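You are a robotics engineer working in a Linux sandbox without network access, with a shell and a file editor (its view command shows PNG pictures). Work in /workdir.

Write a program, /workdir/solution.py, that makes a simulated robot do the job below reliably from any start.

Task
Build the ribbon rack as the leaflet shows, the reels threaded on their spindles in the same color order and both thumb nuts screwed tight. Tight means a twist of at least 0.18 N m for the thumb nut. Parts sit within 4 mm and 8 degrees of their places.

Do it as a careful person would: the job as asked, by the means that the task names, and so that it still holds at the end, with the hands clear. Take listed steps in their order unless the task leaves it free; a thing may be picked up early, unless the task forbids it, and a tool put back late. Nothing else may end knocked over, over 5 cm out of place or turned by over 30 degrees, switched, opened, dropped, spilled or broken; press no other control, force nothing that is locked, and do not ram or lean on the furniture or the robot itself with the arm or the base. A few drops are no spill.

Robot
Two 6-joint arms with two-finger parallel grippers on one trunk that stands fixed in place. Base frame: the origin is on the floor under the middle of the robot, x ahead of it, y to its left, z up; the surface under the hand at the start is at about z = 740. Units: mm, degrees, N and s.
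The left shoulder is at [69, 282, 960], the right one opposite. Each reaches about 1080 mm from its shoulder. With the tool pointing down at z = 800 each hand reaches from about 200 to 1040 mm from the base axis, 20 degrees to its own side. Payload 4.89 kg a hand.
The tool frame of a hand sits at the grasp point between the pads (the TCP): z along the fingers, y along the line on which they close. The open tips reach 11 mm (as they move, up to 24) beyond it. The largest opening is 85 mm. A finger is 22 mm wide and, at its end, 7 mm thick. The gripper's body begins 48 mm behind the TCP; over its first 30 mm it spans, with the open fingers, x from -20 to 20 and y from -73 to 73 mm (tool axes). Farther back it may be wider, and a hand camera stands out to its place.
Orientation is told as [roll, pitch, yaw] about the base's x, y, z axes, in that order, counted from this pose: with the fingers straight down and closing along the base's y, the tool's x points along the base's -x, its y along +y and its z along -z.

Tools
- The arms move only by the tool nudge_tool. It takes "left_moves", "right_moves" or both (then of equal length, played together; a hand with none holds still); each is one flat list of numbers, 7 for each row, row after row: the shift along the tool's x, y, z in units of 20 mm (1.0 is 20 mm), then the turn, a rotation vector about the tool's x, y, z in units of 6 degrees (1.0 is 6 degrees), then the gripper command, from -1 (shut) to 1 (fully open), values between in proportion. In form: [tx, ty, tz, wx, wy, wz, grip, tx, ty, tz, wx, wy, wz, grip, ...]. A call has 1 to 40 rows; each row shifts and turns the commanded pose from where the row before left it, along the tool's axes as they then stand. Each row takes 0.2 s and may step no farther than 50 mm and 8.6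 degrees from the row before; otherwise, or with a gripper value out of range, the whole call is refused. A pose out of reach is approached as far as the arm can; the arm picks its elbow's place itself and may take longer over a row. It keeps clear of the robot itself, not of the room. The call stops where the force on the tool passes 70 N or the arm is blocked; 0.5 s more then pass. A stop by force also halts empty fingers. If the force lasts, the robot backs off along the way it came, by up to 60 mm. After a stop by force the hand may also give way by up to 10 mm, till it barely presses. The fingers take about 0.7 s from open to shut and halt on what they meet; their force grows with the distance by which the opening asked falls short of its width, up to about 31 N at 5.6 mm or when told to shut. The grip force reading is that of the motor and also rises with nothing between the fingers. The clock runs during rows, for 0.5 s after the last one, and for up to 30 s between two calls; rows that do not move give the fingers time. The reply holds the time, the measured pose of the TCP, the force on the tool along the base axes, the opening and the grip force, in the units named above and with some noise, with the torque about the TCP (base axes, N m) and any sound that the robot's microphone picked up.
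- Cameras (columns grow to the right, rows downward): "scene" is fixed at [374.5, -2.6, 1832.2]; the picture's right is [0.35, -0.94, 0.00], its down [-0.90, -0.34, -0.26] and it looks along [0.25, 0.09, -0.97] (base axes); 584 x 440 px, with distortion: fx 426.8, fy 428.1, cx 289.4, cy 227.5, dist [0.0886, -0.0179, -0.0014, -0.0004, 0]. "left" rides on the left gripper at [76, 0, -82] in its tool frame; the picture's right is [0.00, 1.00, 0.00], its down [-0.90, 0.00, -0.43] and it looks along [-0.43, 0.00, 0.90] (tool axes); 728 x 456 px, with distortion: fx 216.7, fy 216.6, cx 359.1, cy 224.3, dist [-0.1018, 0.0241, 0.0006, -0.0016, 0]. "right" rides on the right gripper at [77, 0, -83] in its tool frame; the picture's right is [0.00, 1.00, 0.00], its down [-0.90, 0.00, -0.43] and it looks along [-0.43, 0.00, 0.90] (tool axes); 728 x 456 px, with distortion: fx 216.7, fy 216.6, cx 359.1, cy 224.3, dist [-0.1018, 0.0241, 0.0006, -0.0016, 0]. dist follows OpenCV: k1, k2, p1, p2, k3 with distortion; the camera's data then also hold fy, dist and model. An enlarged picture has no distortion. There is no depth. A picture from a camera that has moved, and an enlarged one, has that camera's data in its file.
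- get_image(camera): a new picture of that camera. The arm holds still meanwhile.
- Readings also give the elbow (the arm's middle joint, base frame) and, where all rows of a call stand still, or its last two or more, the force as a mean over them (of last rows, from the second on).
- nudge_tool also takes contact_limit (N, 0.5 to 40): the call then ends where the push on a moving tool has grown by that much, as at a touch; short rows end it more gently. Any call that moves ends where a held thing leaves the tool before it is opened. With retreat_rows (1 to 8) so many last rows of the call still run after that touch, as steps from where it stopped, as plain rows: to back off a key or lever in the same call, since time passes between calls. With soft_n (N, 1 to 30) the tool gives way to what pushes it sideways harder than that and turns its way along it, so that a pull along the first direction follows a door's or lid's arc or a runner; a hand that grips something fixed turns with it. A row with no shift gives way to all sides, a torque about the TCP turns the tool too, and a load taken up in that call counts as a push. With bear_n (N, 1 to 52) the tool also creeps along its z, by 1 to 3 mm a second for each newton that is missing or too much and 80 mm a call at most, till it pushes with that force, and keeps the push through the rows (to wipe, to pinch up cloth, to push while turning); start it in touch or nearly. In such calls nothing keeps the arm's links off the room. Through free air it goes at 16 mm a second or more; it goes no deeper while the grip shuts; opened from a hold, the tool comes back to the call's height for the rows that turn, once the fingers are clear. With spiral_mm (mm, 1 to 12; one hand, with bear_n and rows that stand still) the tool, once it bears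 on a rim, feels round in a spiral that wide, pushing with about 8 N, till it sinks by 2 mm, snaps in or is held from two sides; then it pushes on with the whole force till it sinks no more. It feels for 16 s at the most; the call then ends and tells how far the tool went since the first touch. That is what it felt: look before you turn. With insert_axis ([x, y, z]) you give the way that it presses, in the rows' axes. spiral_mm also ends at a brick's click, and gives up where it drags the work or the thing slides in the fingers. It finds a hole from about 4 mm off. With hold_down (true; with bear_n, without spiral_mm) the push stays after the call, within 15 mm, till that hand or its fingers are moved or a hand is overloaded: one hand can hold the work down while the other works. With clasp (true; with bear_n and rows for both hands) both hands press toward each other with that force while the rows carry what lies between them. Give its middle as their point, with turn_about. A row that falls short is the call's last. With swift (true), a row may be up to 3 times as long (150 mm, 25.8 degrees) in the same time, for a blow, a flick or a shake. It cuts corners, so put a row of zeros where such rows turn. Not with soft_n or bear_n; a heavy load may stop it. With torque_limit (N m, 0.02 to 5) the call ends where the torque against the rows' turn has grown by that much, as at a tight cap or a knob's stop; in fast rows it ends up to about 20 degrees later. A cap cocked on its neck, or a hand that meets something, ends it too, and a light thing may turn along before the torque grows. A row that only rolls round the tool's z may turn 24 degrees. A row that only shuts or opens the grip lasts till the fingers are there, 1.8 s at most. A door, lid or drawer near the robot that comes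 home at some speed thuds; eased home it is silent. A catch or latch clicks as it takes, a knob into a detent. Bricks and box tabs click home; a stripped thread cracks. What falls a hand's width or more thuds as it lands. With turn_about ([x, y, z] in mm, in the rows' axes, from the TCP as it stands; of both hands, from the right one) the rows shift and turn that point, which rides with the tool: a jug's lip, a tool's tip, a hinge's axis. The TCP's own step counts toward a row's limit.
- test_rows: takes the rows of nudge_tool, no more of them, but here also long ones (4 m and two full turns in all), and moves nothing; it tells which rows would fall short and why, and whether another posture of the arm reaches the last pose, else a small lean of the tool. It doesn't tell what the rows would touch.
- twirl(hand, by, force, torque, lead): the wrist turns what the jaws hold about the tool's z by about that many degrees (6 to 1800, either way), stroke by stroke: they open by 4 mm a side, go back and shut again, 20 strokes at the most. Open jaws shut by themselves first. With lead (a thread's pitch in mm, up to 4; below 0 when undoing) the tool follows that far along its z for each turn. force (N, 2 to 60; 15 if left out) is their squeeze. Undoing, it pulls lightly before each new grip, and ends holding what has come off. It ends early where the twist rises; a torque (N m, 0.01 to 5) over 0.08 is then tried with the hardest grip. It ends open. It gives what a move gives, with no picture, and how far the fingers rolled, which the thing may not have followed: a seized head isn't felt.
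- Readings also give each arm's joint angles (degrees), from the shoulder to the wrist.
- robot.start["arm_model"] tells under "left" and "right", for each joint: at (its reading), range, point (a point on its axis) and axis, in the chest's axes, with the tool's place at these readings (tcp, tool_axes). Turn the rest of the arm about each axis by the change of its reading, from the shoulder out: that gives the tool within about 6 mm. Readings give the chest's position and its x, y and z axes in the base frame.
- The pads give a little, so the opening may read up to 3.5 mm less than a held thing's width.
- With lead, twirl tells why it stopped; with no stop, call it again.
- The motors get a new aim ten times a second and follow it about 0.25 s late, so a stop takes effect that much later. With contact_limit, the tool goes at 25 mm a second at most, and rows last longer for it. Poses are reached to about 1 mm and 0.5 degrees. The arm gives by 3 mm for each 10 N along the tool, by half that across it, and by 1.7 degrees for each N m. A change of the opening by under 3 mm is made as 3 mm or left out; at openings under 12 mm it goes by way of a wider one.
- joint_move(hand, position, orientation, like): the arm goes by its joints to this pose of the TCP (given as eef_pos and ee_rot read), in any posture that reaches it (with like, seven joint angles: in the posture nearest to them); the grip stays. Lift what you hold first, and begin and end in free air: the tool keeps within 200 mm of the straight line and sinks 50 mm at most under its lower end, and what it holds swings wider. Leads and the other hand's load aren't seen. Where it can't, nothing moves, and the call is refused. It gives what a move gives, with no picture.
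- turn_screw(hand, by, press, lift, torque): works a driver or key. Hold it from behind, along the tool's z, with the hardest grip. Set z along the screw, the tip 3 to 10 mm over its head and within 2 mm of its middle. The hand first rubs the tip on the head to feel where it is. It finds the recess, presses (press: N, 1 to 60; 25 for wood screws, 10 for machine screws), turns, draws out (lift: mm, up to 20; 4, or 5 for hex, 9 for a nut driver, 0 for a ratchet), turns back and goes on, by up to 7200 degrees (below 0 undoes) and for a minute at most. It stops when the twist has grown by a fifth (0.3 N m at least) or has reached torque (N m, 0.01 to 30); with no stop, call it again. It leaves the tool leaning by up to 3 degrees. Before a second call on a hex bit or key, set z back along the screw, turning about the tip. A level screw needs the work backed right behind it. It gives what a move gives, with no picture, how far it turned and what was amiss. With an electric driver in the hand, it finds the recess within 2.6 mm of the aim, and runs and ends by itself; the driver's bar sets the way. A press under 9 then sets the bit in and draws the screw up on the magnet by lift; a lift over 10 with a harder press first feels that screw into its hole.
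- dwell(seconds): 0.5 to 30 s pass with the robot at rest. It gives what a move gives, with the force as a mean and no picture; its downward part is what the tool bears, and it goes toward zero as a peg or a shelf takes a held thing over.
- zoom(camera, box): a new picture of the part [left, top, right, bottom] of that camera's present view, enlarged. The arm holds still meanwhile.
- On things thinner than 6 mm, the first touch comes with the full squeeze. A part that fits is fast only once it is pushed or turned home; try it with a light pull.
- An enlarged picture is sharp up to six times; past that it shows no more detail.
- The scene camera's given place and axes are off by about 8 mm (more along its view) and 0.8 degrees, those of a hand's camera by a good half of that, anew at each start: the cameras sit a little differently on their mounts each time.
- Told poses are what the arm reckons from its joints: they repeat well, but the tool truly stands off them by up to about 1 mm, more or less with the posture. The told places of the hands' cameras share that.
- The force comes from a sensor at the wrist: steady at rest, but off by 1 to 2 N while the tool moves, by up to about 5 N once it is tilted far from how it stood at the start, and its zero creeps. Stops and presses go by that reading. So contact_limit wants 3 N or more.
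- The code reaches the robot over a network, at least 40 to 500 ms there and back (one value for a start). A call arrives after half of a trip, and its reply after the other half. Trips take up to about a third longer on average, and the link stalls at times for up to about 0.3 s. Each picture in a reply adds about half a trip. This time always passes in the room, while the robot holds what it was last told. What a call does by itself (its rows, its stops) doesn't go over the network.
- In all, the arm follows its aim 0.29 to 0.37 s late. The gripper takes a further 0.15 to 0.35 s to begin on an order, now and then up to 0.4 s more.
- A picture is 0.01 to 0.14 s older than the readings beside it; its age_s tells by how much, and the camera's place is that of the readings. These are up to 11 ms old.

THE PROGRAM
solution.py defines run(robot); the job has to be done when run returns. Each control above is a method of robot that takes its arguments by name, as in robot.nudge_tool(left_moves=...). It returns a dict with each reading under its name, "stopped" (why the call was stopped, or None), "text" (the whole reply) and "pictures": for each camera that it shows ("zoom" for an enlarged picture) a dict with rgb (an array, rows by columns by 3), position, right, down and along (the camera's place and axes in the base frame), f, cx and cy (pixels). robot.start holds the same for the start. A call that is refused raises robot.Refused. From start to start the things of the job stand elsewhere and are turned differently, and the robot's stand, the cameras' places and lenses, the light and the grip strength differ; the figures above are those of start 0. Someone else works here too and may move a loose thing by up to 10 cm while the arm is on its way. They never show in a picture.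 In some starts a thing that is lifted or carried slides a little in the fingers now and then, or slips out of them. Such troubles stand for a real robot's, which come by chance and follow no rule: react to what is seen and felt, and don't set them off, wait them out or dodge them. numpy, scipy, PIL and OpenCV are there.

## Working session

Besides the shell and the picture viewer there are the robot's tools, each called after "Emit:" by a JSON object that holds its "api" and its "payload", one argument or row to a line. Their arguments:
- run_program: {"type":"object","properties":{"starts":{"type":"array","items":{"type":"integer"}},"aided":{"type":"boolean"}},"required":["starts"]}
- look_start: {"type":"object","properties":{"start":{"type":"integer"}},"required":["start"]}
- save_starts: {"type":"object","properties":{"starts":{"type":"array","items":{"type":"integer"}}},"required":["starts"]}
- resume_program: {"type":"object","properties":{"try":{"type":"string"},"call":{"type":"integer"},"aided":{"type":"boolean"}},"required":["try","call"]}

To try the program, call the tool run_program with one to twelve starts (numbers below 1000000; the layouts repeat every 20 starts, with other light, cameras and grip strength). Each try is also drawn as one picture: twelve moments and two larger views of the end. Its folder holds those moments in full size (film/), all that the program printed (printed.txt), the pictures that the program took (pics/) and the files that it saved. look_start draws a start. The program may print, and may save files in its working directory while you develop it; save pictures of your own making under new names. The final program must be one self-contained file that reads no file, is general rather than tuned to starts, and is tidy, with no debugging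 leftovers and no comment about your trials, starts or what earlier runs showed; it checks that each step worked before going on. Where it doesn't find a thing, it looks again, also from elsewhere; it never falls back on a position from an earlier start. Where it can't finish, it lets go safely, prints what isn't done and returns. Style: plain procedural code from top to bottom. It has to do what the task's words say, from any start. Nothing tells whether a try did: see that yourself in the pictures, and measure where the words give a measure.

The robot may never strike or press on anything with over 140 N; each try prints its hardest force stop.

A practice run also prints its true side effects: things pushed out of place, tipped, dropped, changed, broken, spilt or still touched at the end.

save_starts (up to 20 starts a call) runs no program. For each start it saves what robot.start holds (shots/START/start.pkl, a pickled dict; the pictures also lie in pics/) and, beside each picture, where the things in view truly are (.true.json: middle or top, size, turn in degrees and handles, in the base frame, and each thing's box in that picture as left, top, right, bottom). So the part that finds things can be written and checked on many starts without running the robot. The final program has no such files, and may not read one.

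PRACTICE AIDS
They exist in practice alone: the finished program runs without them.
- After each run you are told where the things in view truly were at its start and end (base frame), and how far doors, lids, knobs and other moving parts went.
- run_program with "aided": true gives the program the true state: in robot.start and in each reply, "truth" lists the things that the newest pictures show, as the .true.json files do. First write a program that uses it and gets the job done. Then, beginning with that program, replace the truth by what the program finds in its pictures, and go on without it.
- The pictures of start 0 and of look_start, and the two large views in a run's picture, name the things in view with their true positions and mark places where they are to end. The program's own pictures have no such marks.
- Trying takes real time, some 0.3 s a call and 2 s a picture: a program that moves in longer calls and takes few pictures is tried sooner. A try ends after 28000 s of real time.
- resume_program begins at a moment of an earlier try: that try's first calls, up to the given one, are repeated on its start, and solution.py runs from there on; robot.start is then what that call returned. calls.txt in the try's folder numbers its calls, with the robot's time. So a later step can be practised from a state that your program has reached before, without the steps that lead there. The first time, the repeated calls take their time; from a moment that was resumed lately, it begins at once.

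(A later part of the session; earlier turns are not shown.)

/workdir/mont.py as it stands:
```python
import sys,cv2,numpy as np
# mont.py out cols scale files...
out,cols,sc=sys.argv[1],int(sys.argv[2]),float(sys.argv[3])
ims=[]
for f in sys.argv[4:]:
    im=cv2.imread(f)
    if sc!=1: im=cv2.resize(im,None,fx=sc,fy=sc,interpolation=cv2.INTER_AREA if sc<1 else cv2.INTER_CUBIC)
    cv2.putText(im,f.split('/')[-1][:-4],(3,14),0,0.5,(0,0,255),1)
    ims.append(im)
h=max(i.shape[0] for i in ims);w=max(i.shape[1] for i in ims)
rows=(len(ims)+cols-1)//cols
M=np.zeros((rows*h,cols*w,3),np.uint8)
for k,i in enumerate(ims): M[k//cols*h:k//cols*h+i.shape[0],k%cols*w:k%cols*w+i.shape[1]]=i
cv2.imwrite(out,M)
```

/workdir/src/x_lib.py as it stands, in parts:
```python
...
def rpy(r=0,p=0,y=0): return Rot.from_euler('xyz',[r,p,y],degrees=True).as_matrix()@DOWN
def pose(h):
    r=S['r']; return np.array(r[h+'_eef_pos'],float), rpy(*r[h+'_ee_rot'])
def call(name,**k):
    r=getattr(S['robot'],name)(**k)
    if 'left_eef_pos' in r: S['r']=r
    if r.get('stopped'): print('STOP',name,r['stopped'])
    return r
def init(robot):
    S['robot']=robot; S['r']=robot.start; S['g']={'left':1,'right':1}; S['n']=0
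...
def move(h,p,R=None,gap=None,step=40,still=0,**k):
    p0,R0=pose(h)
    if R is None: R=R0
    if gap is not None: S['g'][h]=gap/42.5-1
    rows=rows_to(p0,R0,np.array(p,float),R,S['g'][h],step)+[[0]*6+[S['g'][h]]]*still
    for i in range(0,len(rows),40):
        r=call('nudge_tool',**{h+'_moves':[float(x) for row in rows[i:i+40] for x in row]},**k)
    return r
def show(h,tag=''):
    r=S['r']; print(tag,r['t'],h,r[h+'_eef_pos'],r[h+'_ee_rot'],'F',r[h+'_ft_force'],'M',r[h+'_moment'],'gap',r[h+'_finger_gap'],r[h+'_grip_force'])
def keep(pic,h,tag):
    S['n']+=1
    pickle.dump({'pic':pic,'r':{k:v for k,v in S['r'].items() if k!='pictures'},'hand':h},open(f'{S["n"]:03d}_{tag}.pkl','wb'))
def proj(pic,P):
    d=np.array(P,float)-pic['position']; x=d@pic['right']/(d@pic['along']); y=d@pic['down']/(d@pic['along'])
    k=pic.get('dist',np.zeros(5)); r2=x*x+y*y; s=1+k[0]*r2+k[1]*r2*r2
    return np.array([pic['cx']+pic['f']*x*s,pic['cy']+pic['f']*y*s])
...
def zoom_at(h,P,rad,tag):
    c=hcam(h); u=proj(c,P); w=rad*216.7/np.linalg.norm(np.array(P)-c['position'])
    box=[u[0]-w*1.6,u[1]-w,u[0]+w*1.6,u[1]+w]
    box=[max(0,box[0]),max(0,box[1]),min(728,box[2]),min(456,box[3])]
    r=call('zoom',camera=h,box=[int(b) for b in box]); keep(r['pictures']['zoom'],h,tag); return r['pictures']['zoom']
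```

View /workdir/v/m.png

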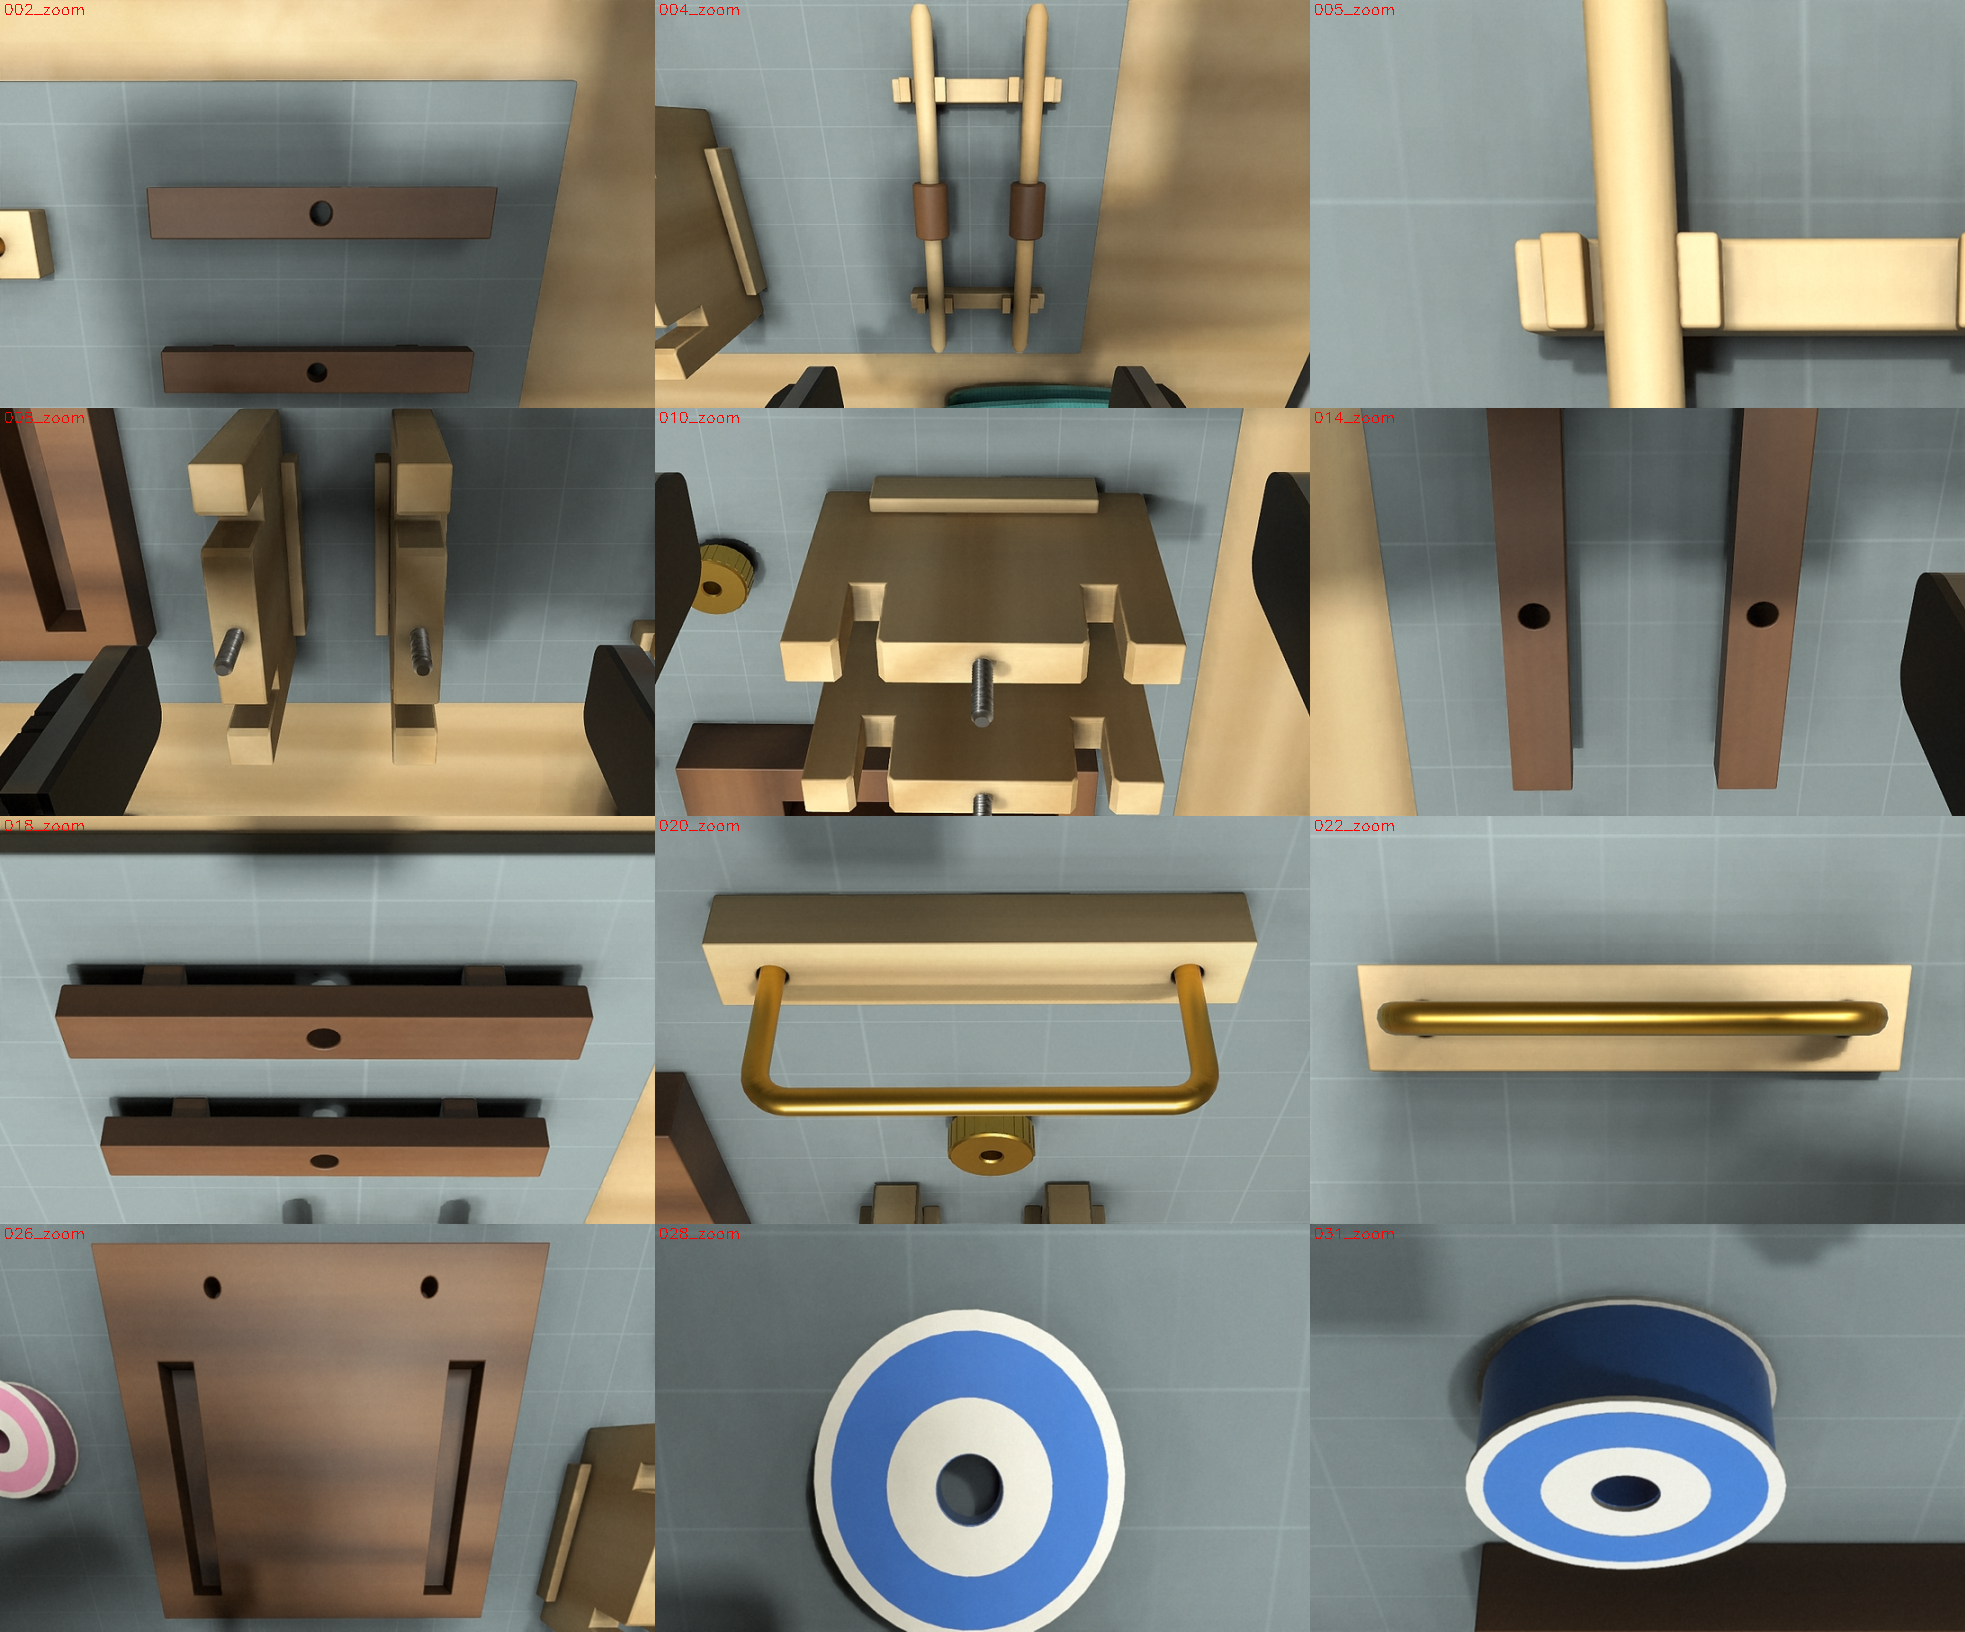

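```bash
cd /workdir; cat src/x_lib.py > solution.py; cat >> solution.py <<'E'
import sys
def run(robot):
    init(robot); sys.stdout=open('log.txt','w')
    h='left'
    move(h,[640,330,900],rpy(0,0,-40)); show(h,'move')
    for i in range(3): call('dwell',seconds=0.5); show(h,'dwell')
    call('nudge_tool',left_moves=[0,0,0,0,0,0,1]); show(h,'zero')
    call('nudge_tool',left_moves=[0,0,-2,0,0,0,1]*2); show(h,'up80')
    call('nudge_tool',left_moves=[0,0,2,0,0,0,1]*2); show(h,'down80')
    call('dwell',seconds=1); show(h,'dwell')
    call('nudge_tool',left_moves=[2,0,0,0,0,0,1]*3); show(h,'x120')
    call('nudge_tool',left_moves=[-2,0,0,0,0,0,1]*3); show(h,'back')
    call('dwell',seconds=1); show(h,'dwell')
    for i in range(3):
        call('nudge_tool',left_moves=[0,0,0.015,0,0,0,1]); show(h,'z.3')
    for i in range(3):
        call('nudge_tool',left_moves=[0,0.015,0,0,0,0,1]); show(h,'y.3')
    for g in [0.5,0,-0.5,-0.6,-0.8,-0.9,-1,0]:
        call('nudge_tool',left_moves=[0,0,0,0,0,0,g]); show(h,'g%s'%g)
    for h,other in (('right','left'),('left','right')):
        move(other,[500,400 if other=='left' else -400,1050],rpy(),gap=85)
        for yaw,pitch,d in [(0,0,230),(0,25,230),(90,10,240),(45,0,240),(-45,25,240),(-90,10,240),(0,-15,240),(0,10,330),(135 if h=='right' else -135,25,240)]:
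            R=rpy(0,pitch,yaw); look=R@[-.43+.12,0,.903]; look/=np.linalg.norm(look)
            c=np.array([735,0,770])-look*d
            move(h,c-R@[76,0,-83],R,gap=85,still=3); show(h,'cal')
            keep(call('get_image',camera=h)['pictures'][h],h,'cal')
            zoom_at(h,[735,0,770],125,'calz')
    sys.stdout.close(); sys.stdout=sys.__stdout__
E
```

```text
(no output)
```

Emit:
{"api": "run_program", "payload": {
  "starts": [11]
}}

```text
start 11: the program ran to its end; ended at 101 s after 81 calls; force stops 0; side effects: none; picture: runs/005_start11/film.png
truly, at the start (base frame, mm): rack base middle [735.0, 0.0, 759.0], turned -90.0 degrees; slotted side middle [775.0, 155.0, 793.0], turned -90.0 degrees; keeper strip middle [575.0, 345.0, 756.0], turned 0.0 degrees; slotted side middle [775.0, 215.0, 793.0], turned -90.0 degrees; keeper strip middle [630.0, 345.0, 756.0], turned 0.0 degrees; spindle middle [765.0, 336.0, 765.0], turned 90.0 degrees; ribbon reel middle [896.0, -261.0, 751.0], turned -59.0 degrees; ribbon reel middle [553.0, -192.0, 759.0], turned 167.0 degrees; ribbon reel middle [597.0, -369.0, 759.0], turned 15.0 degrees; ribbon reel middle [786.0, -264.0, 759.0], turned -162.0 degrees; spindle middle [765.0, 386.0, 765.0], turned 90.0 degrees; ribbon reel middle [590.0, -65.0, 759.0], turned -156.0 degrees; ribbon reel middle [664.0, -283.0, 759.0], turned 30.0 degrees; ribbon reel middle [723.0, -165.0, 759.0], turned -5.0 degrees; ribbon reel middle [698.0, -395.0, 759.0], turned -34.0 degrees; guide hoop middle [585.0, 185.0, 774.0], turned -90.0 degrees
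truly, at the end (base frame, mm): rack base middle [735.0, 0.0, 759.0], turned -90.0 degrees; slotted side middle [775.0, 155.0, 793.0], turned -90.0 degrees; keeper strip middle [575.0, 345.0, 756.0], turned 0.0 degrees; slotted side middle [775.0, 215.0, 793.0], turned -90.0 degrees; keeper strip middle [630.0, 345.0, 756.0], turned 0.0 degrees; spindle middle [765.0, 336.0, 765.0], turned 90.0 degrees; ribbon reel middle [896.0, -261.0, 751.0], turned -59.0 degrees; ribbon reel middle [553.0, -192.0, 759.0], turned 167.0 degrees; ribbon reel middle [597.0, -369.0, 759.0], turned 15.0 degrees; ribbon reel middle [786.0, -264.0, 759.0], turned -162.0 degrees; spindle middle [765.0, 386.0, 765.0], turned 90.0 degrees; ribbon reel middle [590.0, -65.0, 759.0], turned -156.0 degrees; ribbon reel middle [664.0, -283.0, 759.0], turned 30.0 degrees; ribbon reel middle [723.0, -165.0, 759.0], turned -5.0 degrees; ribbon reel middle [698.0, -395.0, 759.0], turned -34.0 degrees; guide hoop middle [585.0, 185.0, 774.0], turned -90.0 degrees
```

```bash
cd /workdir; cut -c1-150 runs/005*/log.txt | sed 's/F \[.*\] gap/gap/'; python3 mont.py v/m.png 4 0.55 $(ls runs/005*/pics/*.png | tail -n 36 | head -12)
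```

```text
move 2.0 left [640.5, 330.0, 900.2] [-0.2, -0.1, -40.2] gap 85.1 0.1
dwell 3.1 left [640.3, 329.7, 900.4] [0.0, -0.1, -40.1] gap 85.1 0.0
dwell 4.2 left [640.3, 329.7, 900.4] [0.0, -0.1, -40.1] gap 85.1 0.0
dwell 5.3 left [640.3, 329.7, 900.4] [0.0, -0.1, -40.1] gap 85.1 0.1
zero 6.3 left [640.3, 329.7, 900.4] [0.0, -0.1, -40.1] gap 85.1 0.0
up80 7.4 left [639.8, 329.7, 979.8] [0.1, -0.2, -40.1] gap 85.1 0.0
down80 8.6 left [640.1, 329.7, 900.2] [-0.1, -0.1, -40.1] gap 85.1 0.0
dwell 10.2 left [639.5, 329.4, 900.2] [0.0, -0.1, -40.1] gap 85.1 0.2
x120 11.8 left [547.9, 407.1, 900.3] [0.0, -0.2, -40.1] gap 85.1 0.1
back 13.1 left [640.0, 329.7, 899.6] [0.0, 0.1, -40.1] gap 85.1 0.1
dwell 14.8 left [639.8, 329.9, 899.8] [0.0, -0.1, -40.1] gap 85.1 0.0
z.3 15.7 left [639.8, 329.9, 899.8] [0.0, -0.1, -40.1] gap 85.1 0.0
z.3 16.7 left [639.8, 329.9, 899.8] [0.0, -0.1, -40.1] gap 85.1 0.1
z.3 17.7 left [639.7, 329.9, 898.9] [0.0, -0.1, -40.1] gap 85.1 0.1
y.3 18.6 left [639.7, 329.9, 899.0] [0.0, -0.1, -40.1] gap 85.1 0.2
y.3 19.6 left [639.7, 329.9, 899.0] [0.0, -0.1, -40.1] gap 85.1 0.1
y.3 20.6 left [640.5, 330.7, 899.0] [0.0, -0.1, -40.1] gap 85.1 0.1
g0.5 22.0 left [640.5, 330.6, 899.1] [0.0, -0.1, -40.1] gap 64.4 0.0
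g0 23.4 left [640.5, 330.6, 899.1] [0.0, -0.1, -40.1] gap 42.5 0.1
g-0.5 24.7 left [640.5, 330.6, 899.1] [0.0, -0.1, -40.1] gap 21.2 0.0
g-0.6 25.9 left [640.5, 330.6, 899.1] [0.0, -0.1, -40.1] gap 17.3 0.1
g-0.8 27.1 left [640.5, 330.6, 899.1] [0.0, -0.1, -40.1] gap 8.5 0.0
g-0.9 28.8 left [640.5, 330.6, 899.1] [0.0, -0.1, -40.1] gap 5.2 0.1
g-1 30.0 left [640.5, 330.6, 899.1] [0.0, -0.1, -40.1] gap 0.0 20.6
g0 31.6 left [640.5, 330.6, 899.1] [0.0, -0.1, -40.1] gap 42.8 0.1
cal 36.5 right [736.1, 0.2, 903.9] [0.0, 0.0, 0.0] gap 85.1 0.0
cal 38.5 right [778.4, -1.0, 894.7] [-0.1, 18.3, 0.1] gap 85.1 0.0
cal 42.6 right [735.2, 23.2, 912.6] [0.2, 9.7, 89.9] gap 85.1 0.0
cal 45.6 right [733.1, -1.1, 913.6] [0.2, 0.2, 45.3] gap 85.1 0.0
cal 49.7 right [777.1, -41.8, 901.6] [0.1, 24.5, -45.3] gap 85.1 0.0
cal 52.6 right [734.6, -23.7, 912.3] [-0.1, 10.2, -90.1] gap 85.1 0.0
cal 56.8 right [696.3, -0.1, 908.5] [-0.1, -15.1, -0.1] gap 85.1 0.1
cal 59.3 right [744.2, 0.4, 1000.9] [0.3, 10.0, 0.2] gap 85.1 0.2
cal 64.5 right [692.8, 41.0, 901.2] [0.4, 25.2, 135.4] gap 85.1 0.1
cal 73.2 left [736.2, 0.7, 904.9] [0.0, -0.1, 0.1] gap 85.1 0.0
cal 75.2 left [778.7, 0.5, 894.5] [0.0, 18.4, -0.1] gap 85.1 0.1
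cal 79.5 left [734.8, 23.2, 911.8] [0.0, 10.1, 90.1] gap 85.1 0.0
cal 82.4 left [733.4, -1.3, 914.0] [0.1, 0.0, 44.7] gap 85.1 0.0
cal 85.1 left [759.0, -25.3, 905.9] [4.9, 15.5, -10.1] gap 85.1 0.0
cal 88.9 left [734.6, -23.0, 912.3] [-0.1, 9.9, -89.9] gap 85.1 0.0
cal 93.0 left [696.5, -0.5, 908.7] [0.0, -15.0, -0.1] gap 85.1 0.0
cal 95.5 left [743.4, 0.5, 1000.5] [0.0, 10.1, 0.1] gap 85.1 0.0
cal 100.6 left [694.0, -41.4, 901.2] [0.2, 25.2, -134.9] gap 85.1 0.0
```

View /workdir/v/m.png

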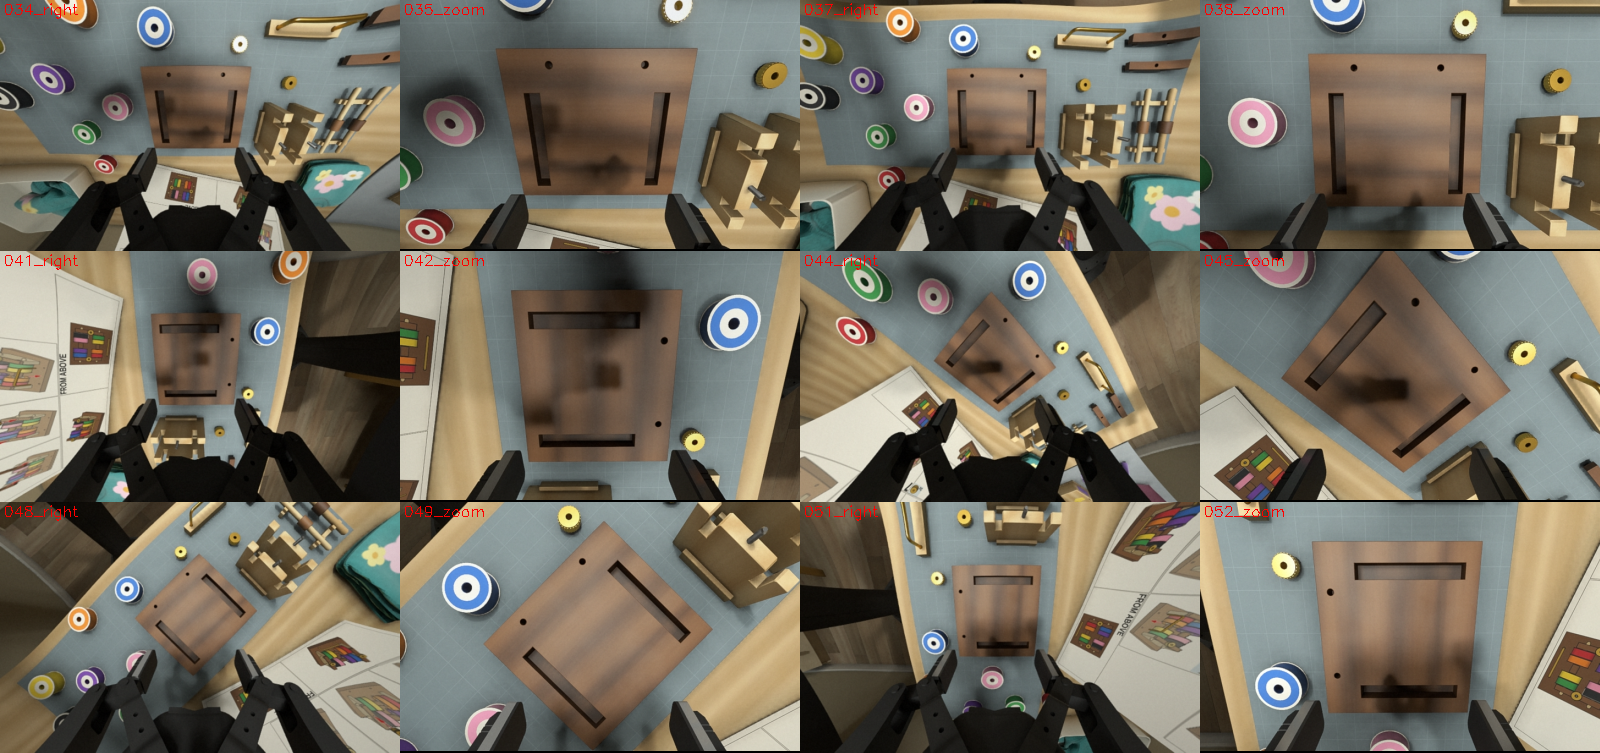

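```bash
cd /workdir; cat > src/10_geometry.py <<'E'


# ---------------------------------------------------------------- geometry

def frame(position=(0, 0, 0), turn=(0, 0, 0)):
    """A 4x4 pose from a position and a rotation vector in degrees."""
    T = np.eye(4)
    T[:3, :3] = cv2.Rodrigues(np.radians(np.array(turn, float)))[0]
    T[:3, 3] = position
    return T


def shift(x=0.0, y=0.0, z=0.0):
    return frame((x, y, z))


def spin(x=0.0, y=0.0, z=0.0):
    return frame(turn=(x, y, z))


def inverse(T):
    return np.linalg.inv(T)


def apply(T, points):
    return np.asarray(points, float) @ T[:3, :3].T + T[:3, 3]


def turn_of(T):
    """The rotation vector of a pose, in degrees."""
    return np.degrees(Rotation.from_matrix(T[:3, :3]).as_rotvec())


def yaw_of(T):
    return np.degrees(np.arctan2(T[1, 0], T[0, 0]))


def unit(v):
    return v / np.maximum(np.linalg.norm(v, axis=-1, keepdims=True), 1e-9)


def distance(A, B):
    return np.linalg.norm(A[:3, 3] - B[:3, 3])


def turned_onto(a, b):
    """The least rotation that takes direction a to direction b."""
    axis = np.cross(a, b)
    return frame(turn=unit(axis) * np.degrees(np.arctan2(np.linalg.norm(axis), np.dot(a, b))))


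def hand_pose(position, yaw=0.0, pitch=0.0):
    """A tool pose that points down; a positive pitch leans its tip toward its camera's side."""
    return frame(position, (0, 0, yaw)) @ spin(y=pitch + 180)
E
cat > src/30_vision.py <<'E'


# ---------------------------------------------------------------- fitting shapes to pictures

def project(view, points):
    """Pixels of base-frame points."""
    p = apply(inverse(view["pose"]), points)
    xy = p[..., :2] / np.maximum(p[..., 2:], 1.0)
    x, y = np.clip(xy[..., 0], -3, 3), np.clip(xy[..., 1], -3, 3)
    k1, k2, p1, p2 = view["dist"][:4]
    r2 = x * x + y * y
    radial = 1 + k1 * r2 + k2 * r2 * r2
    u = x * radial + 2 * p1 * x * y + p2 * (r2 + 2 * x * x)
    v = y * radial + p1 * (r2 + 2 * y * y) + 2 * p2 * x * y
    return np.stack([view["cx"] + view["f"] * u, view["cy"] + view["fy"] * v], -1)


def in_picture(view, pixels, margin):
    height, width = view["image"].shape[:2]
    return np.all((pixels >= margin) & (pixels < np.array([width, height]) - 1 - margin), axis=-1)


def sample(view, pixels):
    """Colours at an array (rows, columns, 2) of pixels."""
    return cv2.remap(view["image"], pixels.astype(np.float32), None, cv2.INTER_LINEAR,
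                     borderMode=cv2.BORDER_REPLICATE)


def hidden(shape, points, eye, grow):
    """Which of the points the shape, grown by so much, hides from the eye (all in the shape's frame)."""
    ray = eye - points
    ray[np.abs(ray) < 1e-6] = 1e-6
    result = np.zeros(len(points), bool)
    for low, high in shape["boxes"]:
        a, b = (low - grow - points) / ray, (high + grow - points) / ray
        result |= np.maximum(np.minimum(a, b).max(1), 0) < np.minimum(np.maximum(a, b).min(1), 1)
    for axis, centre, radius, half in shape["rods"]:
        across = np.arange(3) != axis
        p, d = (points - centre)[:, across], ray[:, across]
        dd, pd = (d * d).sum(1), (p * d).sum(1)
        root = np.sqrt(np.maximum(pd * pd - dd * ((p * p).sum(1) - (radius + grow) ** 2), 0))
        a, b = [(centre[axis] + s * (half + grow) - points[:, axis]) / ray[:, axis] for s in (-1, 1)]
        enter = np.max([(-pd - root) / dd, np.minimum(a, b), np.zeros(len(p))], axis=0)
        leave = np.min([(-pd + root) / dd, np.maximum(a, b), np.ones(len(p))], axis=0)
        result |= enter < leave
    return result


def outline(shape, eye, spacing):
    """Points and directions along the edges that the shape shows to the eye, in the shape's frame."""
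    lines = list(shape["lines"])
    for axis, centre, radius, half in shape["rods"]:
        along = np.eye(3)[axis]
        toward = (eye - centre) * (1 - along)
        cosine = radius / max(np.linalg.norm(toward), 1.05 * radius)
        toward = unit(toward)
        for side in (-1, 1):
            flank = centre + radius * (cosine * toward + side * np.sqrt(1 - cosine ** 2) * np.cross(along, toward))
            lines.append((flank - half * along, flank + half * along))
    points, directions = [], []
    for a, b in lines:
        count = max(2, int(np.linalg.norm(b - a) / spacing))
        points.append(a + np.outer((np.arange(count) + 1) / (count + 1), b - a))
        directions.append(np.tile(unit(b - a), (count, 1)))
    for axis, centre, radius in shape["rings"]:
        angle = np.linspace(0, 2 * np.pi, max(16, int(2 * np.pi * radius / spacing)), endpoint=False)
        u, v = np.eye(3)[(axis + 1) % 3], np.eye(3)[(axis + 2) % 3]
        points.append(centre + radius * (np.outer(np.cos(angle), u) + np.outer(np.sin(angle), v)))
        directions.append(np.outer(-np.sin(angle), u) + np.outer(np.cos(angle), v))
    points, directions = np.vstack(points), np.vstack(directions)
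    seen = ~hidden(shape, points, eye, -0.15)
    return points[seen], directions[seen]


def behind(view, points, blockers, grow):
    """Which base-frame points the camera's own gripper or the blockers (shape, pose) hide."""
    result = np.zeros(len(points), bool)
    for shape, pose in list(blockers) + view["blockers"]:
        back = inverse(pose)
        result |= hidden(shape, apply(back, points), apply(back, view["pose"][:3, 3]), grow)
    return result


def find_edges(view, shape, pose, reach, blockers=()):
    """For points on the shape's outline, the strongest picture edges within reach (mm) across it."""
    eye = apply(inverse(pose), view["pose"][:3, 3])
    points, directions = outline(shape, eye, shape["spacing"])
    pixels = project(view, apply(pose, points))
    tangent = project(view, apply(pose, points + 0.1 * directions)) - pixels
    scale = view["f"] / np.maximum(apply(inverse(view["pose"]) @ pose, points)[:, 2], 1.0)
    usable = in_picture(view, pixels, 3) & (np.linalg.norm(tangent, axis=1) > 0.025 * scale) & (scale < 40)
    usable &= ~behind(view, apply(pose, points), blockers, 0.8)
    if not usable.any():
        return None
    points, pixels, tangent, scale = points[usable], pixels[usable], unit(tangent[usable]), scale[usable]
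    normal = tangent[:, ::-1] * [1, -1]
    span = np.ceil(reach * np.median(scale)) + 2
    steps = np.arange(-span, span + 0.1, 0.5)
    across = pixels[:, None] + steps[:, None] * normal[:, None]
    profile = sum(sample(view, across + k * tangent[:, None]) for k in (-1.2, 0, 1.2)) / 3
    slope = np.linalg.norm(profile[:, 2:] - profile[:, :-2], axis=2)
    slope /= 0.4 + profile[:, 1:-1].max(2) / 160
    before, middle, after = slope[:, :-2], slope[:, 1:-1], slope[:, 2:]
    peak = np.where((middle > before) & (middle >= after) & (middle > 3.5), middle, 0)
    offset = steps[2:-2] + 0.25 * (after - before) / np.maximum(2 * middle - before - after, 1e-6)
    best = np.argsort(-peak, axis=1)[:, :4]
    peak, offset = np.take_along_axis(peak, best, 1), np.take_along_axis(offset, best, 1)
    offset[peak <= 0.2 * peak[:, :1]] = 1e4
    return {"points": points, "pixels": pixels, "normal": normal, "offset": offset, "scale": scale}


def edge_errors(edges, view, pose):
    """How far (mm) each outline point lies from each of its picture edges."""
    moved = ((project(view, apply(pose, edges["points"])) - edges["pixels"]) * edges["normal"]).sum(1)
    return (moved[:, None] - edges["offset"]) / edges["scale"][:, None]


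def nearest(errors):
    return np.take_along_axis(errors, np.abs(errors).argmin(1)[:, None], 1)[:, 0]


def solve(shape, arrange, spread, reach, blockers=(), finest=0.5):
    """Finds the numbers q for which the shape fits best; arrange(q) lists (view, the shape's pose).

    spread tells how far from zero each number is expected. Returns q and the share of the outline that fits."""
    q = np.zeros(len(spread))
    share = 0.0
    for stage in (reach, max(reach / 2, 2 * finest), 2 * finest):
        found = [find_edges(view, shape, pose, stage, blockers) for view, pose in arrange(q)]
        if sum(len(edges["points"]) for edges in found if edges) < 20:
            return q, 0.0

        def errors_at(numbers):
            return np.vstack([edge_errors(edges, view, pose)
                              for edges, (view, pose) in zip(found, arrange(numbers)) if edges])

        errors = errors_at(q)
        slopes = np.stack([(errors_at(q + step) - errors)[:, 0] / 0.01 for step in 0.01 * np.eye(len(q))], 1)
        step = np.zeros(len(q))
        if stage == reach:
            step = best_jump(errors, slopes, np.array(spread), reach)
        for width in np.geomspace(max(stage / 2, finest), max(stage / 5, finest), 6):
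            error = nearest(errors + (slopes @ step)[:, None])
            weight = np.maximum(1 - (error / width) ** 2, 0) ** 2 / width ** 2
            prior = 1 / np.square(spread)
            step -= np.linalg.solve(slopes.T @ (weight[:, None] * slopes) + np.diag(prior),
                                    slopes.T @ (weight * error) + prior * (q + step))
        q = q + step
        slack = np.concatenate([np.maximum(finest, 0.8 / edges["scale"]) for edges in found if edges])
        share = np.mean(np.abs(nearest(errors_at(q))) < slack)
    return q, share


def best_jump(errors, slopes, spread, reach):
    """A coarse search for the step that brings the most outline points onto picture edges."""
    random = np.random.default_rng(0)
    pick = random.permutation(len(errors))[:200]
    errors, slopes = errors[pick], slopes[pick]
    size = np.minimum(spread, 0.5 * reach / np.maximum(np.abs(slopes).max(0), 1e-6))
    best = np.zeros((1, len(spread)))
    for narrow in (1.0, 0.5, 0.25):
        trials = np.vstack([best, np.repeat(best, 400 // len(best), 0)])
        trials[len(best):] += narrow * size * random.normal(size=trials[len(best):].shape)
        miss = np.abs(errors + (trials @ slopes.T)[:, :, None]).min(2)
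        score = np.exp(-(miss / (0.25 * reach * narrow)) ** 2).mean(1) - 0.003 * ((trials / spread) ** 2).sum(1)
        best = trials[np.argsort(-score)[:8]]
    return best[0]


def fit(views, shape, pose, spread, reach=4.0, blockers=()):
    """Refines a pose; spread: how unsure its shifts (mm) and turns (degrees) are, along the shape's axes."""
    free = np.flatnonzero(spread)

    def moved(q):
        six = np.zeros(6)
        six[free] = q
        return pose @ frame(six[:3], six[3:])

    q, share = solve(shape, lambda q: [(view, moved(q)) for view in views], np.array(spread, float)[free],
                     reach, blockers)
    return moved(q), share
E
cat > src/00_head.py <<'E'
"""Builds the ribbon rack of the leaflet: sides, two loaded spindles, keeper strips, thumb nuts, guide hoop.

Lengths are in mm, angles in degrees, forces in N; poses are 4x4 matrices in the robot's base frame.
"""
import cv2
import numpy as np
from scipy.spatial.transform import Rotation
E
cat > src/20_shapes.py <<'E'


# ---------------------------------------------------------------- the shapes of the kit's parts

def make_shape(boxes=(), rods=(), lines=(), rings=(), spacing=2.0):
    """Solids (boxes: two corners; rods: axis, centre, radius, half length) and the edges that show on them."""
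    return {"boxes": [(np.minimum(a, b).astype(float), np.maximum(a, b).astype(float)) for a, b in boxes],
            "rods": [(axis, np.array(centre, float), radius, half) for axis, centre, radius, half in rods],
            "lines": [(np.array(a, float), np.array(b, float)) for a, b in lines],
            "rings": [(axis, np.array(centre, float), radius) for axis, centre, radius in rings],
            "spacing": spacing}


def rectangle(x0, x1, y0, y1, z):
    corners = [(x0, y0, z), (x1, y0, z), (x1, y1, z), (x0, y1, z)]
    return list(zip(corners, corners[1:] + corners[:1]))


def uprights(x0, x1, y0, y1, z0, z1):
    return [((x, y, z0), (x, y, z1)) for x in (x0, x1) for y in (y0, y1)]


def gripper_shape(gap):
    """The gripper at this opening, in its tool frame."""
    half, tip = gap / 2, tip_depth(gap)
    boxes = [((-20, -40, -80), (20, 40, -48)), ((-40, -45, -240), (40, 45, -78))]
    for s in (-1, 1):
        boxes += [((-11, s * half, tip - 38), (11, s * (half + 7.5), tip)),
                  ((-13, s * half, tip - 48), (13, s * (half + 16), tip - 22)),
                  ((-14, s * half, tip - 62), (14, s * (half + 30), tip - 38))]
        for k in np.linspace(0, 1, 4):
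            y, z = 13 + k * (half - 5), -50 + k * (tip + 3)
            boxes.append(((-19.5, s * (y - 7), z - 10), (19.5, s * (y + 7), z + 7)))
    return make_shape(boxes)


def tip_depth(gap):
    """How far the fingertips reach beyond the TCP at this opening."""
    return -32.6 + np.sqrt(57.2 ** 2 - (gap / 2 - 5.4) ** 2)
E
cat > dev.py <<'E'
import glob,pickle,numpy as np,cv2
src=''.join(open(f).read() for f in sorted(glob.glob('/workdir/src/[0-8]*.py')))
exec(compile(src,'src','exec'))
np.set_printoptions(precision=2,suppress=True,linewidth=170)
def tool_of(r,h):
    T=np.eye(4); T[:3,:3]=Rotation.from_euler('xyz',r[h+'_ee_rot'],degrees=True).as_matrix()@np.diag([-1.,1,-1]); T[:3,3]=r[h+'_eef_pos']; return T
def told(pic):
    T=np.eye(4); T[:3,:3]=np.stack([pic['right'],pic['down'],pic['along']],1); u,_,v=np.linalg.svd(T[:3,:3]); T[:3,:3]=u@v; T[:3,3]=pic['position']; return T
def mkview(pic,r=None,h=None,corr=np.eye(4)):
    v=dict(image=cv2.GaussianBlur(pic['rgb'].astype(np.float32),(0,0),0.7),pose=told(pic)@corr,f=pic['f'],fy=pic.get('fy',pic['f']),cx=pic['cx'],cy=pic['cy'],dist=pic.get('dist',np.zeros(5)),blockers=[],rgb=pic['rgb'])
    if h: v['tool']=tool_of(r,h); v['blockers']=[(gripper_shape(r[h+'_finger_gap']),v['tool'])]; v['hand']=h
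    return v
def load(f,corr=np.eye(4)):
    d=pickle.load(open(f,'rb')); return mkview(d['pic'],d['r'],d['hand'],corr)
def draw(view,items,sc=1,blockers=()):
    im=cv2.resize(np.clip(view['image'],0,255).astype(np.uint8)[:,:,::-1],None,fx=sc,fy=sc,interpolation=cv2.INTER_CUBIC).copy()
    for shape,pose in items:
        e=find_edges(view,shape,pose,1.0,blockers)
        if e is None: continue
        ok=np.abs(nearest(edge_errors(e,view,pose)))<np.maximum(0.5,0.8/e['scale'])
        for p,o in zip(e['pixels'],ok): cv2.circle(im,tuple(int(x) for x in ((p+.5)*sc-.5)*16),14,(0,255,0) if o else (0,0,255),-1,cv2.LINE_AA,4)
    return im
def tile(ims,cols,f='v/m.png',sc=1):
    if sc!=1: ims=[cv2.resize(i,None,fx=sc,fy=sc,interpolation=cv2.INTER_AREA) for i in ims]
    h=max(i.shape[0] for i in ims);w=max(i.shape[1] for i in ims); rows=(len(ims)+cols-1)//cols
    M=np.zeros((rows*h,cols*w,3),np.uint8)
    for k,i in enumerate(ims): M[k//cols*h:k//cols*h+i.shape[0],k%cols*w:k%cols*w+i.shape[1]]=i
    cv2.imwrite(f,M)
def unproj(view,uv,z=None,x=None,y=None):
    d=view['pose'][:3,:3]@[(uv[0]-view['cx'])/view['f'],(uv[1]-view['cy'])/view['f'],1]; o=view['pose'][:3,3]
    k,val=(2,z) if z is not None else (0,x) if x is not None else (1,y)
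    return o+d*(val-o[k])/d[k]
E
cat > t_cal.py <<'E'
from dev import *
v=load('runs/004_start11/010_base.pkl')
for uv in [(92,1243),(549,1243),(481,1617),(166,1617),(158,1361),(193,1361),(221,1594),(194,1594),(450,1360),(485,1360),(212,1287),(429,1287)]:
    print(unproj(v,(uv[0]/.9,(uv[1]-1224)/.9),z=770)-[735,0,0],end=' ')
print()
for f in sorted(glob.glob('runs/005_start11/*_cal.pkl')):
    v=load(f); M=inverse(v['tool'])@v['pose']; print(v['hand'],M[:3,3],turn_of(M))
E
python3 t_cal.py
```

```text
[-76.94 -96.72 770.  ] [-76.94  91.85 770.  ] [ 91.45  92.75 770.  ] [ 91.44 -96.24 770.  ] [-36.41 -77.08 770.  ] [-36.41 -61.06 770.  ] [ 76.8  -61.52 770.  ] [ 76.8  -77.28 770.  ] [-36.79  56.52 770.  ] [-36.79  72.53 770.  ] [-62.79 -49.01 770.  ] [-62.79  43.95 770.  ] 
right [ 76.4   0.  -83.1] [-20.07 -19.9   88.41]
right [ 76.33   0.04 -83.03] [-20.04 -19.81  88.36]
right [ 76.89  -0.52 -83.03] [-19.99 -20.09  88.36]
right [ 76.66  -0.3  -83.13] [-20.09 -20.01  88.4 ]
right [ 76.54   0.24 -83.04] [-19.93 -19.87  88.32]
right [ 77.01   0.25 -82.97] [-19.95 -19.89  88.36]
right [ 76.59  -0.01 -83.12] [-20.06 -19.91  88.39]
right [ 76.39  -0.15 -83.1 ] [-20.08 -19.9   88.34]
right [ 77.34  -0.17 -82.97] [-19.94 -20.09  88.39]
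left [ 76.36  -0.37 -83.13] [-20.05 -19.95  88.39]
left [ 76.86   0.12 -83.4 ] [-20.02 -19.9   88.32]
left [ 76.87  -0.49 -83.11] [-20.05 -20.07  88.35]
left [ 76.65  -0.26 -83.2 ] [-20.1  -20.    88.36]
left [ 76.42   0.08 -83.29] [-20.07 -19.84  88.41]
left [ 76.74   0.66 -83.15] [-19.92 -19.92  88.4 ]
left [ 76.47   0.03 -83.23] [-20.09 -19.89  88.42]
left [ 76.87  -0.29 -83.11] [-20.12 -19.93  88.35]
left [ 77.14   0.42 -83.39] [-19.83 -19.95  88.44]
```

```bash
cd /workdir; cat > t_cal.py <<'E'
from dev import *
from scipy.optimize import least_squares
def base(p):
    L,W,sx0,sx1,sy0,sy1,hx,hy,hr=p
    return make_shape([((-L,-W,-22),(L,W,0))],lines=rectangle(-L,L,-W,W,0)+rectangle(sx0,sx1,sy0,sy1,0)+rectangle(sx0,sx1,-sy0,-sy1,0),rings=[(2,(hx,s*hy,0),hr) for s in(-1,1)],spacing=4)
p=np.array([87.5,98,-45.5,72.3,61.2,77.8,-72.7,48,3.8])
M0=frame((76.7,0,-83.1),(-20.02,-19.94,88.38))
T0=shift(735,0,770)
for mode in ('cam','tool'):
 for h in ('right','left'):
  vs=[load(f) for f in sorted(glob.glob('runs/005_start11/*_calz.pkl'))]; vs=[v for v in vs if v['hand']==h]
  if mode=='tool':
      for v in vs: v['pose']=v['tool']@M0
  # per view
  Ps=[]
  for v in vs:
      P,s=fit([v],base(p),T0,[8,8,8,2,2,2],10); P,s=fit([v],base(p),P,[8,8,8,2,2,2],2); Ps.append(P)
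  def arr(q): 
      C=frame(q[:3],q[3:6]); B=T0@frame(q[6:9],q[9:12])
      return [(v,v['pose']@inverse(v['pose']@C)@B) for v in vs]
  def res(q):
      return np.concatenate([np.r_[(inverse(P)@A)[:3,3],turn_of(inverse(P)@A)*1.5] for P,(v,A) in zip(Ps,arr(q))])
  q=least_squares(res,np.zeros(12)).x
  print(mode,h,q); print(res(q).reshape(-1,6).T)
  if mode=='cam':
    # dims
    acc=[]
    for v,P in zip(vs,Ps):
        def cost(pp):
            e=find_edges(v,base(pp),P,1.0); return e
        e=find_edges(v,base(p),P,1.0); err=nearest(edge_errors(e,v,P)); pts=e['points']
        # displacement in local plane
        for pt,n,er,sc,px in zip(pts,e['normal'],err,e['scale'],e['pixels']):
            if abs(er)<1.2:
                uv=px-n*er*sc; d=inverse(P)[:3,:3]@v['pose'][:3,:3]@[(uv[0]-v['cx'])/v['f'],(uv[1]-v['cy'])/v['f'],1]; o=apply(inverse(P),v['pose'][:3,3]); acc.append(np.r_[pt,o-d*o[2]/d[2]])
    acc=np.array(acc)
    print('x',[(x,round(float(np.median(acc[abs(acc[:,0]-x)<1e-6,3])),2)) for x in(-87.5,87.5,-45.5,72.3)])
    print('y',[(x,round(float(np.median(acc[abs(acc[:,1]-x)<1e-6,4])),2)) for x in(-98,98,-61.2,61.2,-77.8,77.8)])
    for s in(-1,1):
        a=acc[np.hypot(acc[:,0]+72.7,acc[:,1]-48*s)<5][:,3:5]; r=least_squares(lambda c:np.hypot(*(a-c[:2]).T)-c[2],[-72,48*s,4],loss='soft_l1',f_scale=.2).x; print('hole',r)
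E
python3 t_cal.py
```

```text
cam right [ 1.95 -3.45 -4.88  0.3   0.08  0.18  0.44  0.14 -4.45  0.17 -0.24  0.  ]
[[-0.93  0.26 -0.18 -0.46  0.21 -0.    1.96 -0.37 -0.48]
 [ 0.1   0.47 -0.64 -1.13 -0.48  0.37  0.32 -0.01  1.02]
 [-0.46  0.31 -0.37 -0.26 -0.46 -0.05 -0.21  1.43 -0.02]
 [ 0.   -0.41  0.96  0.78  0.1  -0.56  0.02 -0.72 -0.17]
 [-0.89 -0.46 -0.54 -0.34 -0.66 -0.84  3.29  0.53 -0.09]
 [ 0.07 -0.08  0.05  0.12  0.01  0.13 -0.02 -0.25 -0.02]]
x [(-87.5, -87.53), (87.5, 87.54), (-45.5, -45.14), (72.3, 72.12)]
y [(-98, -98.02), (98, 98.01), (-61.2, -60.53), (61.2, 60.5), (-77.8, -77.34), (77.8, 77.35)]
hole [-72.46 -47.95   3.5 ]
hole [-72.41  48.07   3.47]
cam left [ 0.84  2.99 -0.54 -0.27  0.08 -0.44  1.08 -0.08  0.34 -0.11 -0.11  0.44]
[[ 0.31  0.23 -0.01 -0.53  0.1  -0.23  0.27 -0.02 -0.1 ]
 [ 0.11  0.05 -0.19  0.09  0.01  0.1  -0.02 -0.23  0.07]
 [-0.33  0.16  0.41 -0.18 -0.53  0.16 -0.56  1.01 -0.13]
 [ 0.   -0.01  0.15  0.07 -0.31  0.07 -0.04 -0.32  0.4 ]
 [-0.16  0.72  0.96 -0.5  -0.58 -0.44 -0.34  0.52 -0.19]
 [-0.09  0.04 -0.   -0.07 -0.07  0.18 -0.05 -0.11  0.17]]
x [(-87.5, -87.49), (87.5, 87.51), (-45.5, -45.52), (72.3, 72.17)]
y [(-98, -98.11), (98, 98.09), (-61.2, -60.75), (61.2, 60.59), (-77.8, -77.63), (77.8, 77.73)]
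hole [-72.71 -48.17   3.72]
hole [-72.96  48.13   3.64]
tool right [  1.49   1.22 -11.95   0.76   0.17   0.17  -1.66  -0.16   2.95  -0.03   0.1    0.03]
[[-2.04 10.88 -1.95 -1.7  -3.6  -1.9   2.67 -2.44  0.07]
 [ 0.02  0.03 -1.22 -0.78  1.49  1.37  0.26 -0.21 -1.02]
 [-0.8   0.42  0.14 -0.42 -0.5  -0.52 -0.08  1.4   0.22]
 [-0.32  0.78  0.6   1.   -0.67 -1.42 -0.28 -0.01  0.33]
 [-1.09 -0.78 -0.64 -0.46 -0.43 -0.19  3.1  -0.26  0.74]
 [-0.01 -0.19 -0.19  0.03  0.13  0.14 -0.07  0.17 -0.  ]]
tool left [ 0.87  2.71 -0.25 -0.24 -0.02 -0.12  0.6  -0.48 -0.31 -0.18 -0.18  0.1 ]
[[-0.19 -0.09  0.03  0.35  0.03 -0.06  0.13  0.03 -0.23]
 [-0.28  0.1  -0.11  0.12  0.42 -0.21  0.21 -0.14 -0.11]
 [-0.05  0.15  0.21 -0.74  0.52 -0.14 -0.65  0.72 -0.03]
 [-0.02  0.03  0.26  0.17 -0.48  0.06 -0.21 -0.3   0.48]
 [-0.83  0.65  0.78 -0.05  0.53 -0.49 -0.49  0.26 -0.36]
 [-0.1   0.11  0.   -0.06 -0.02  0.15 -0.12 -0.1   0.12]]
```

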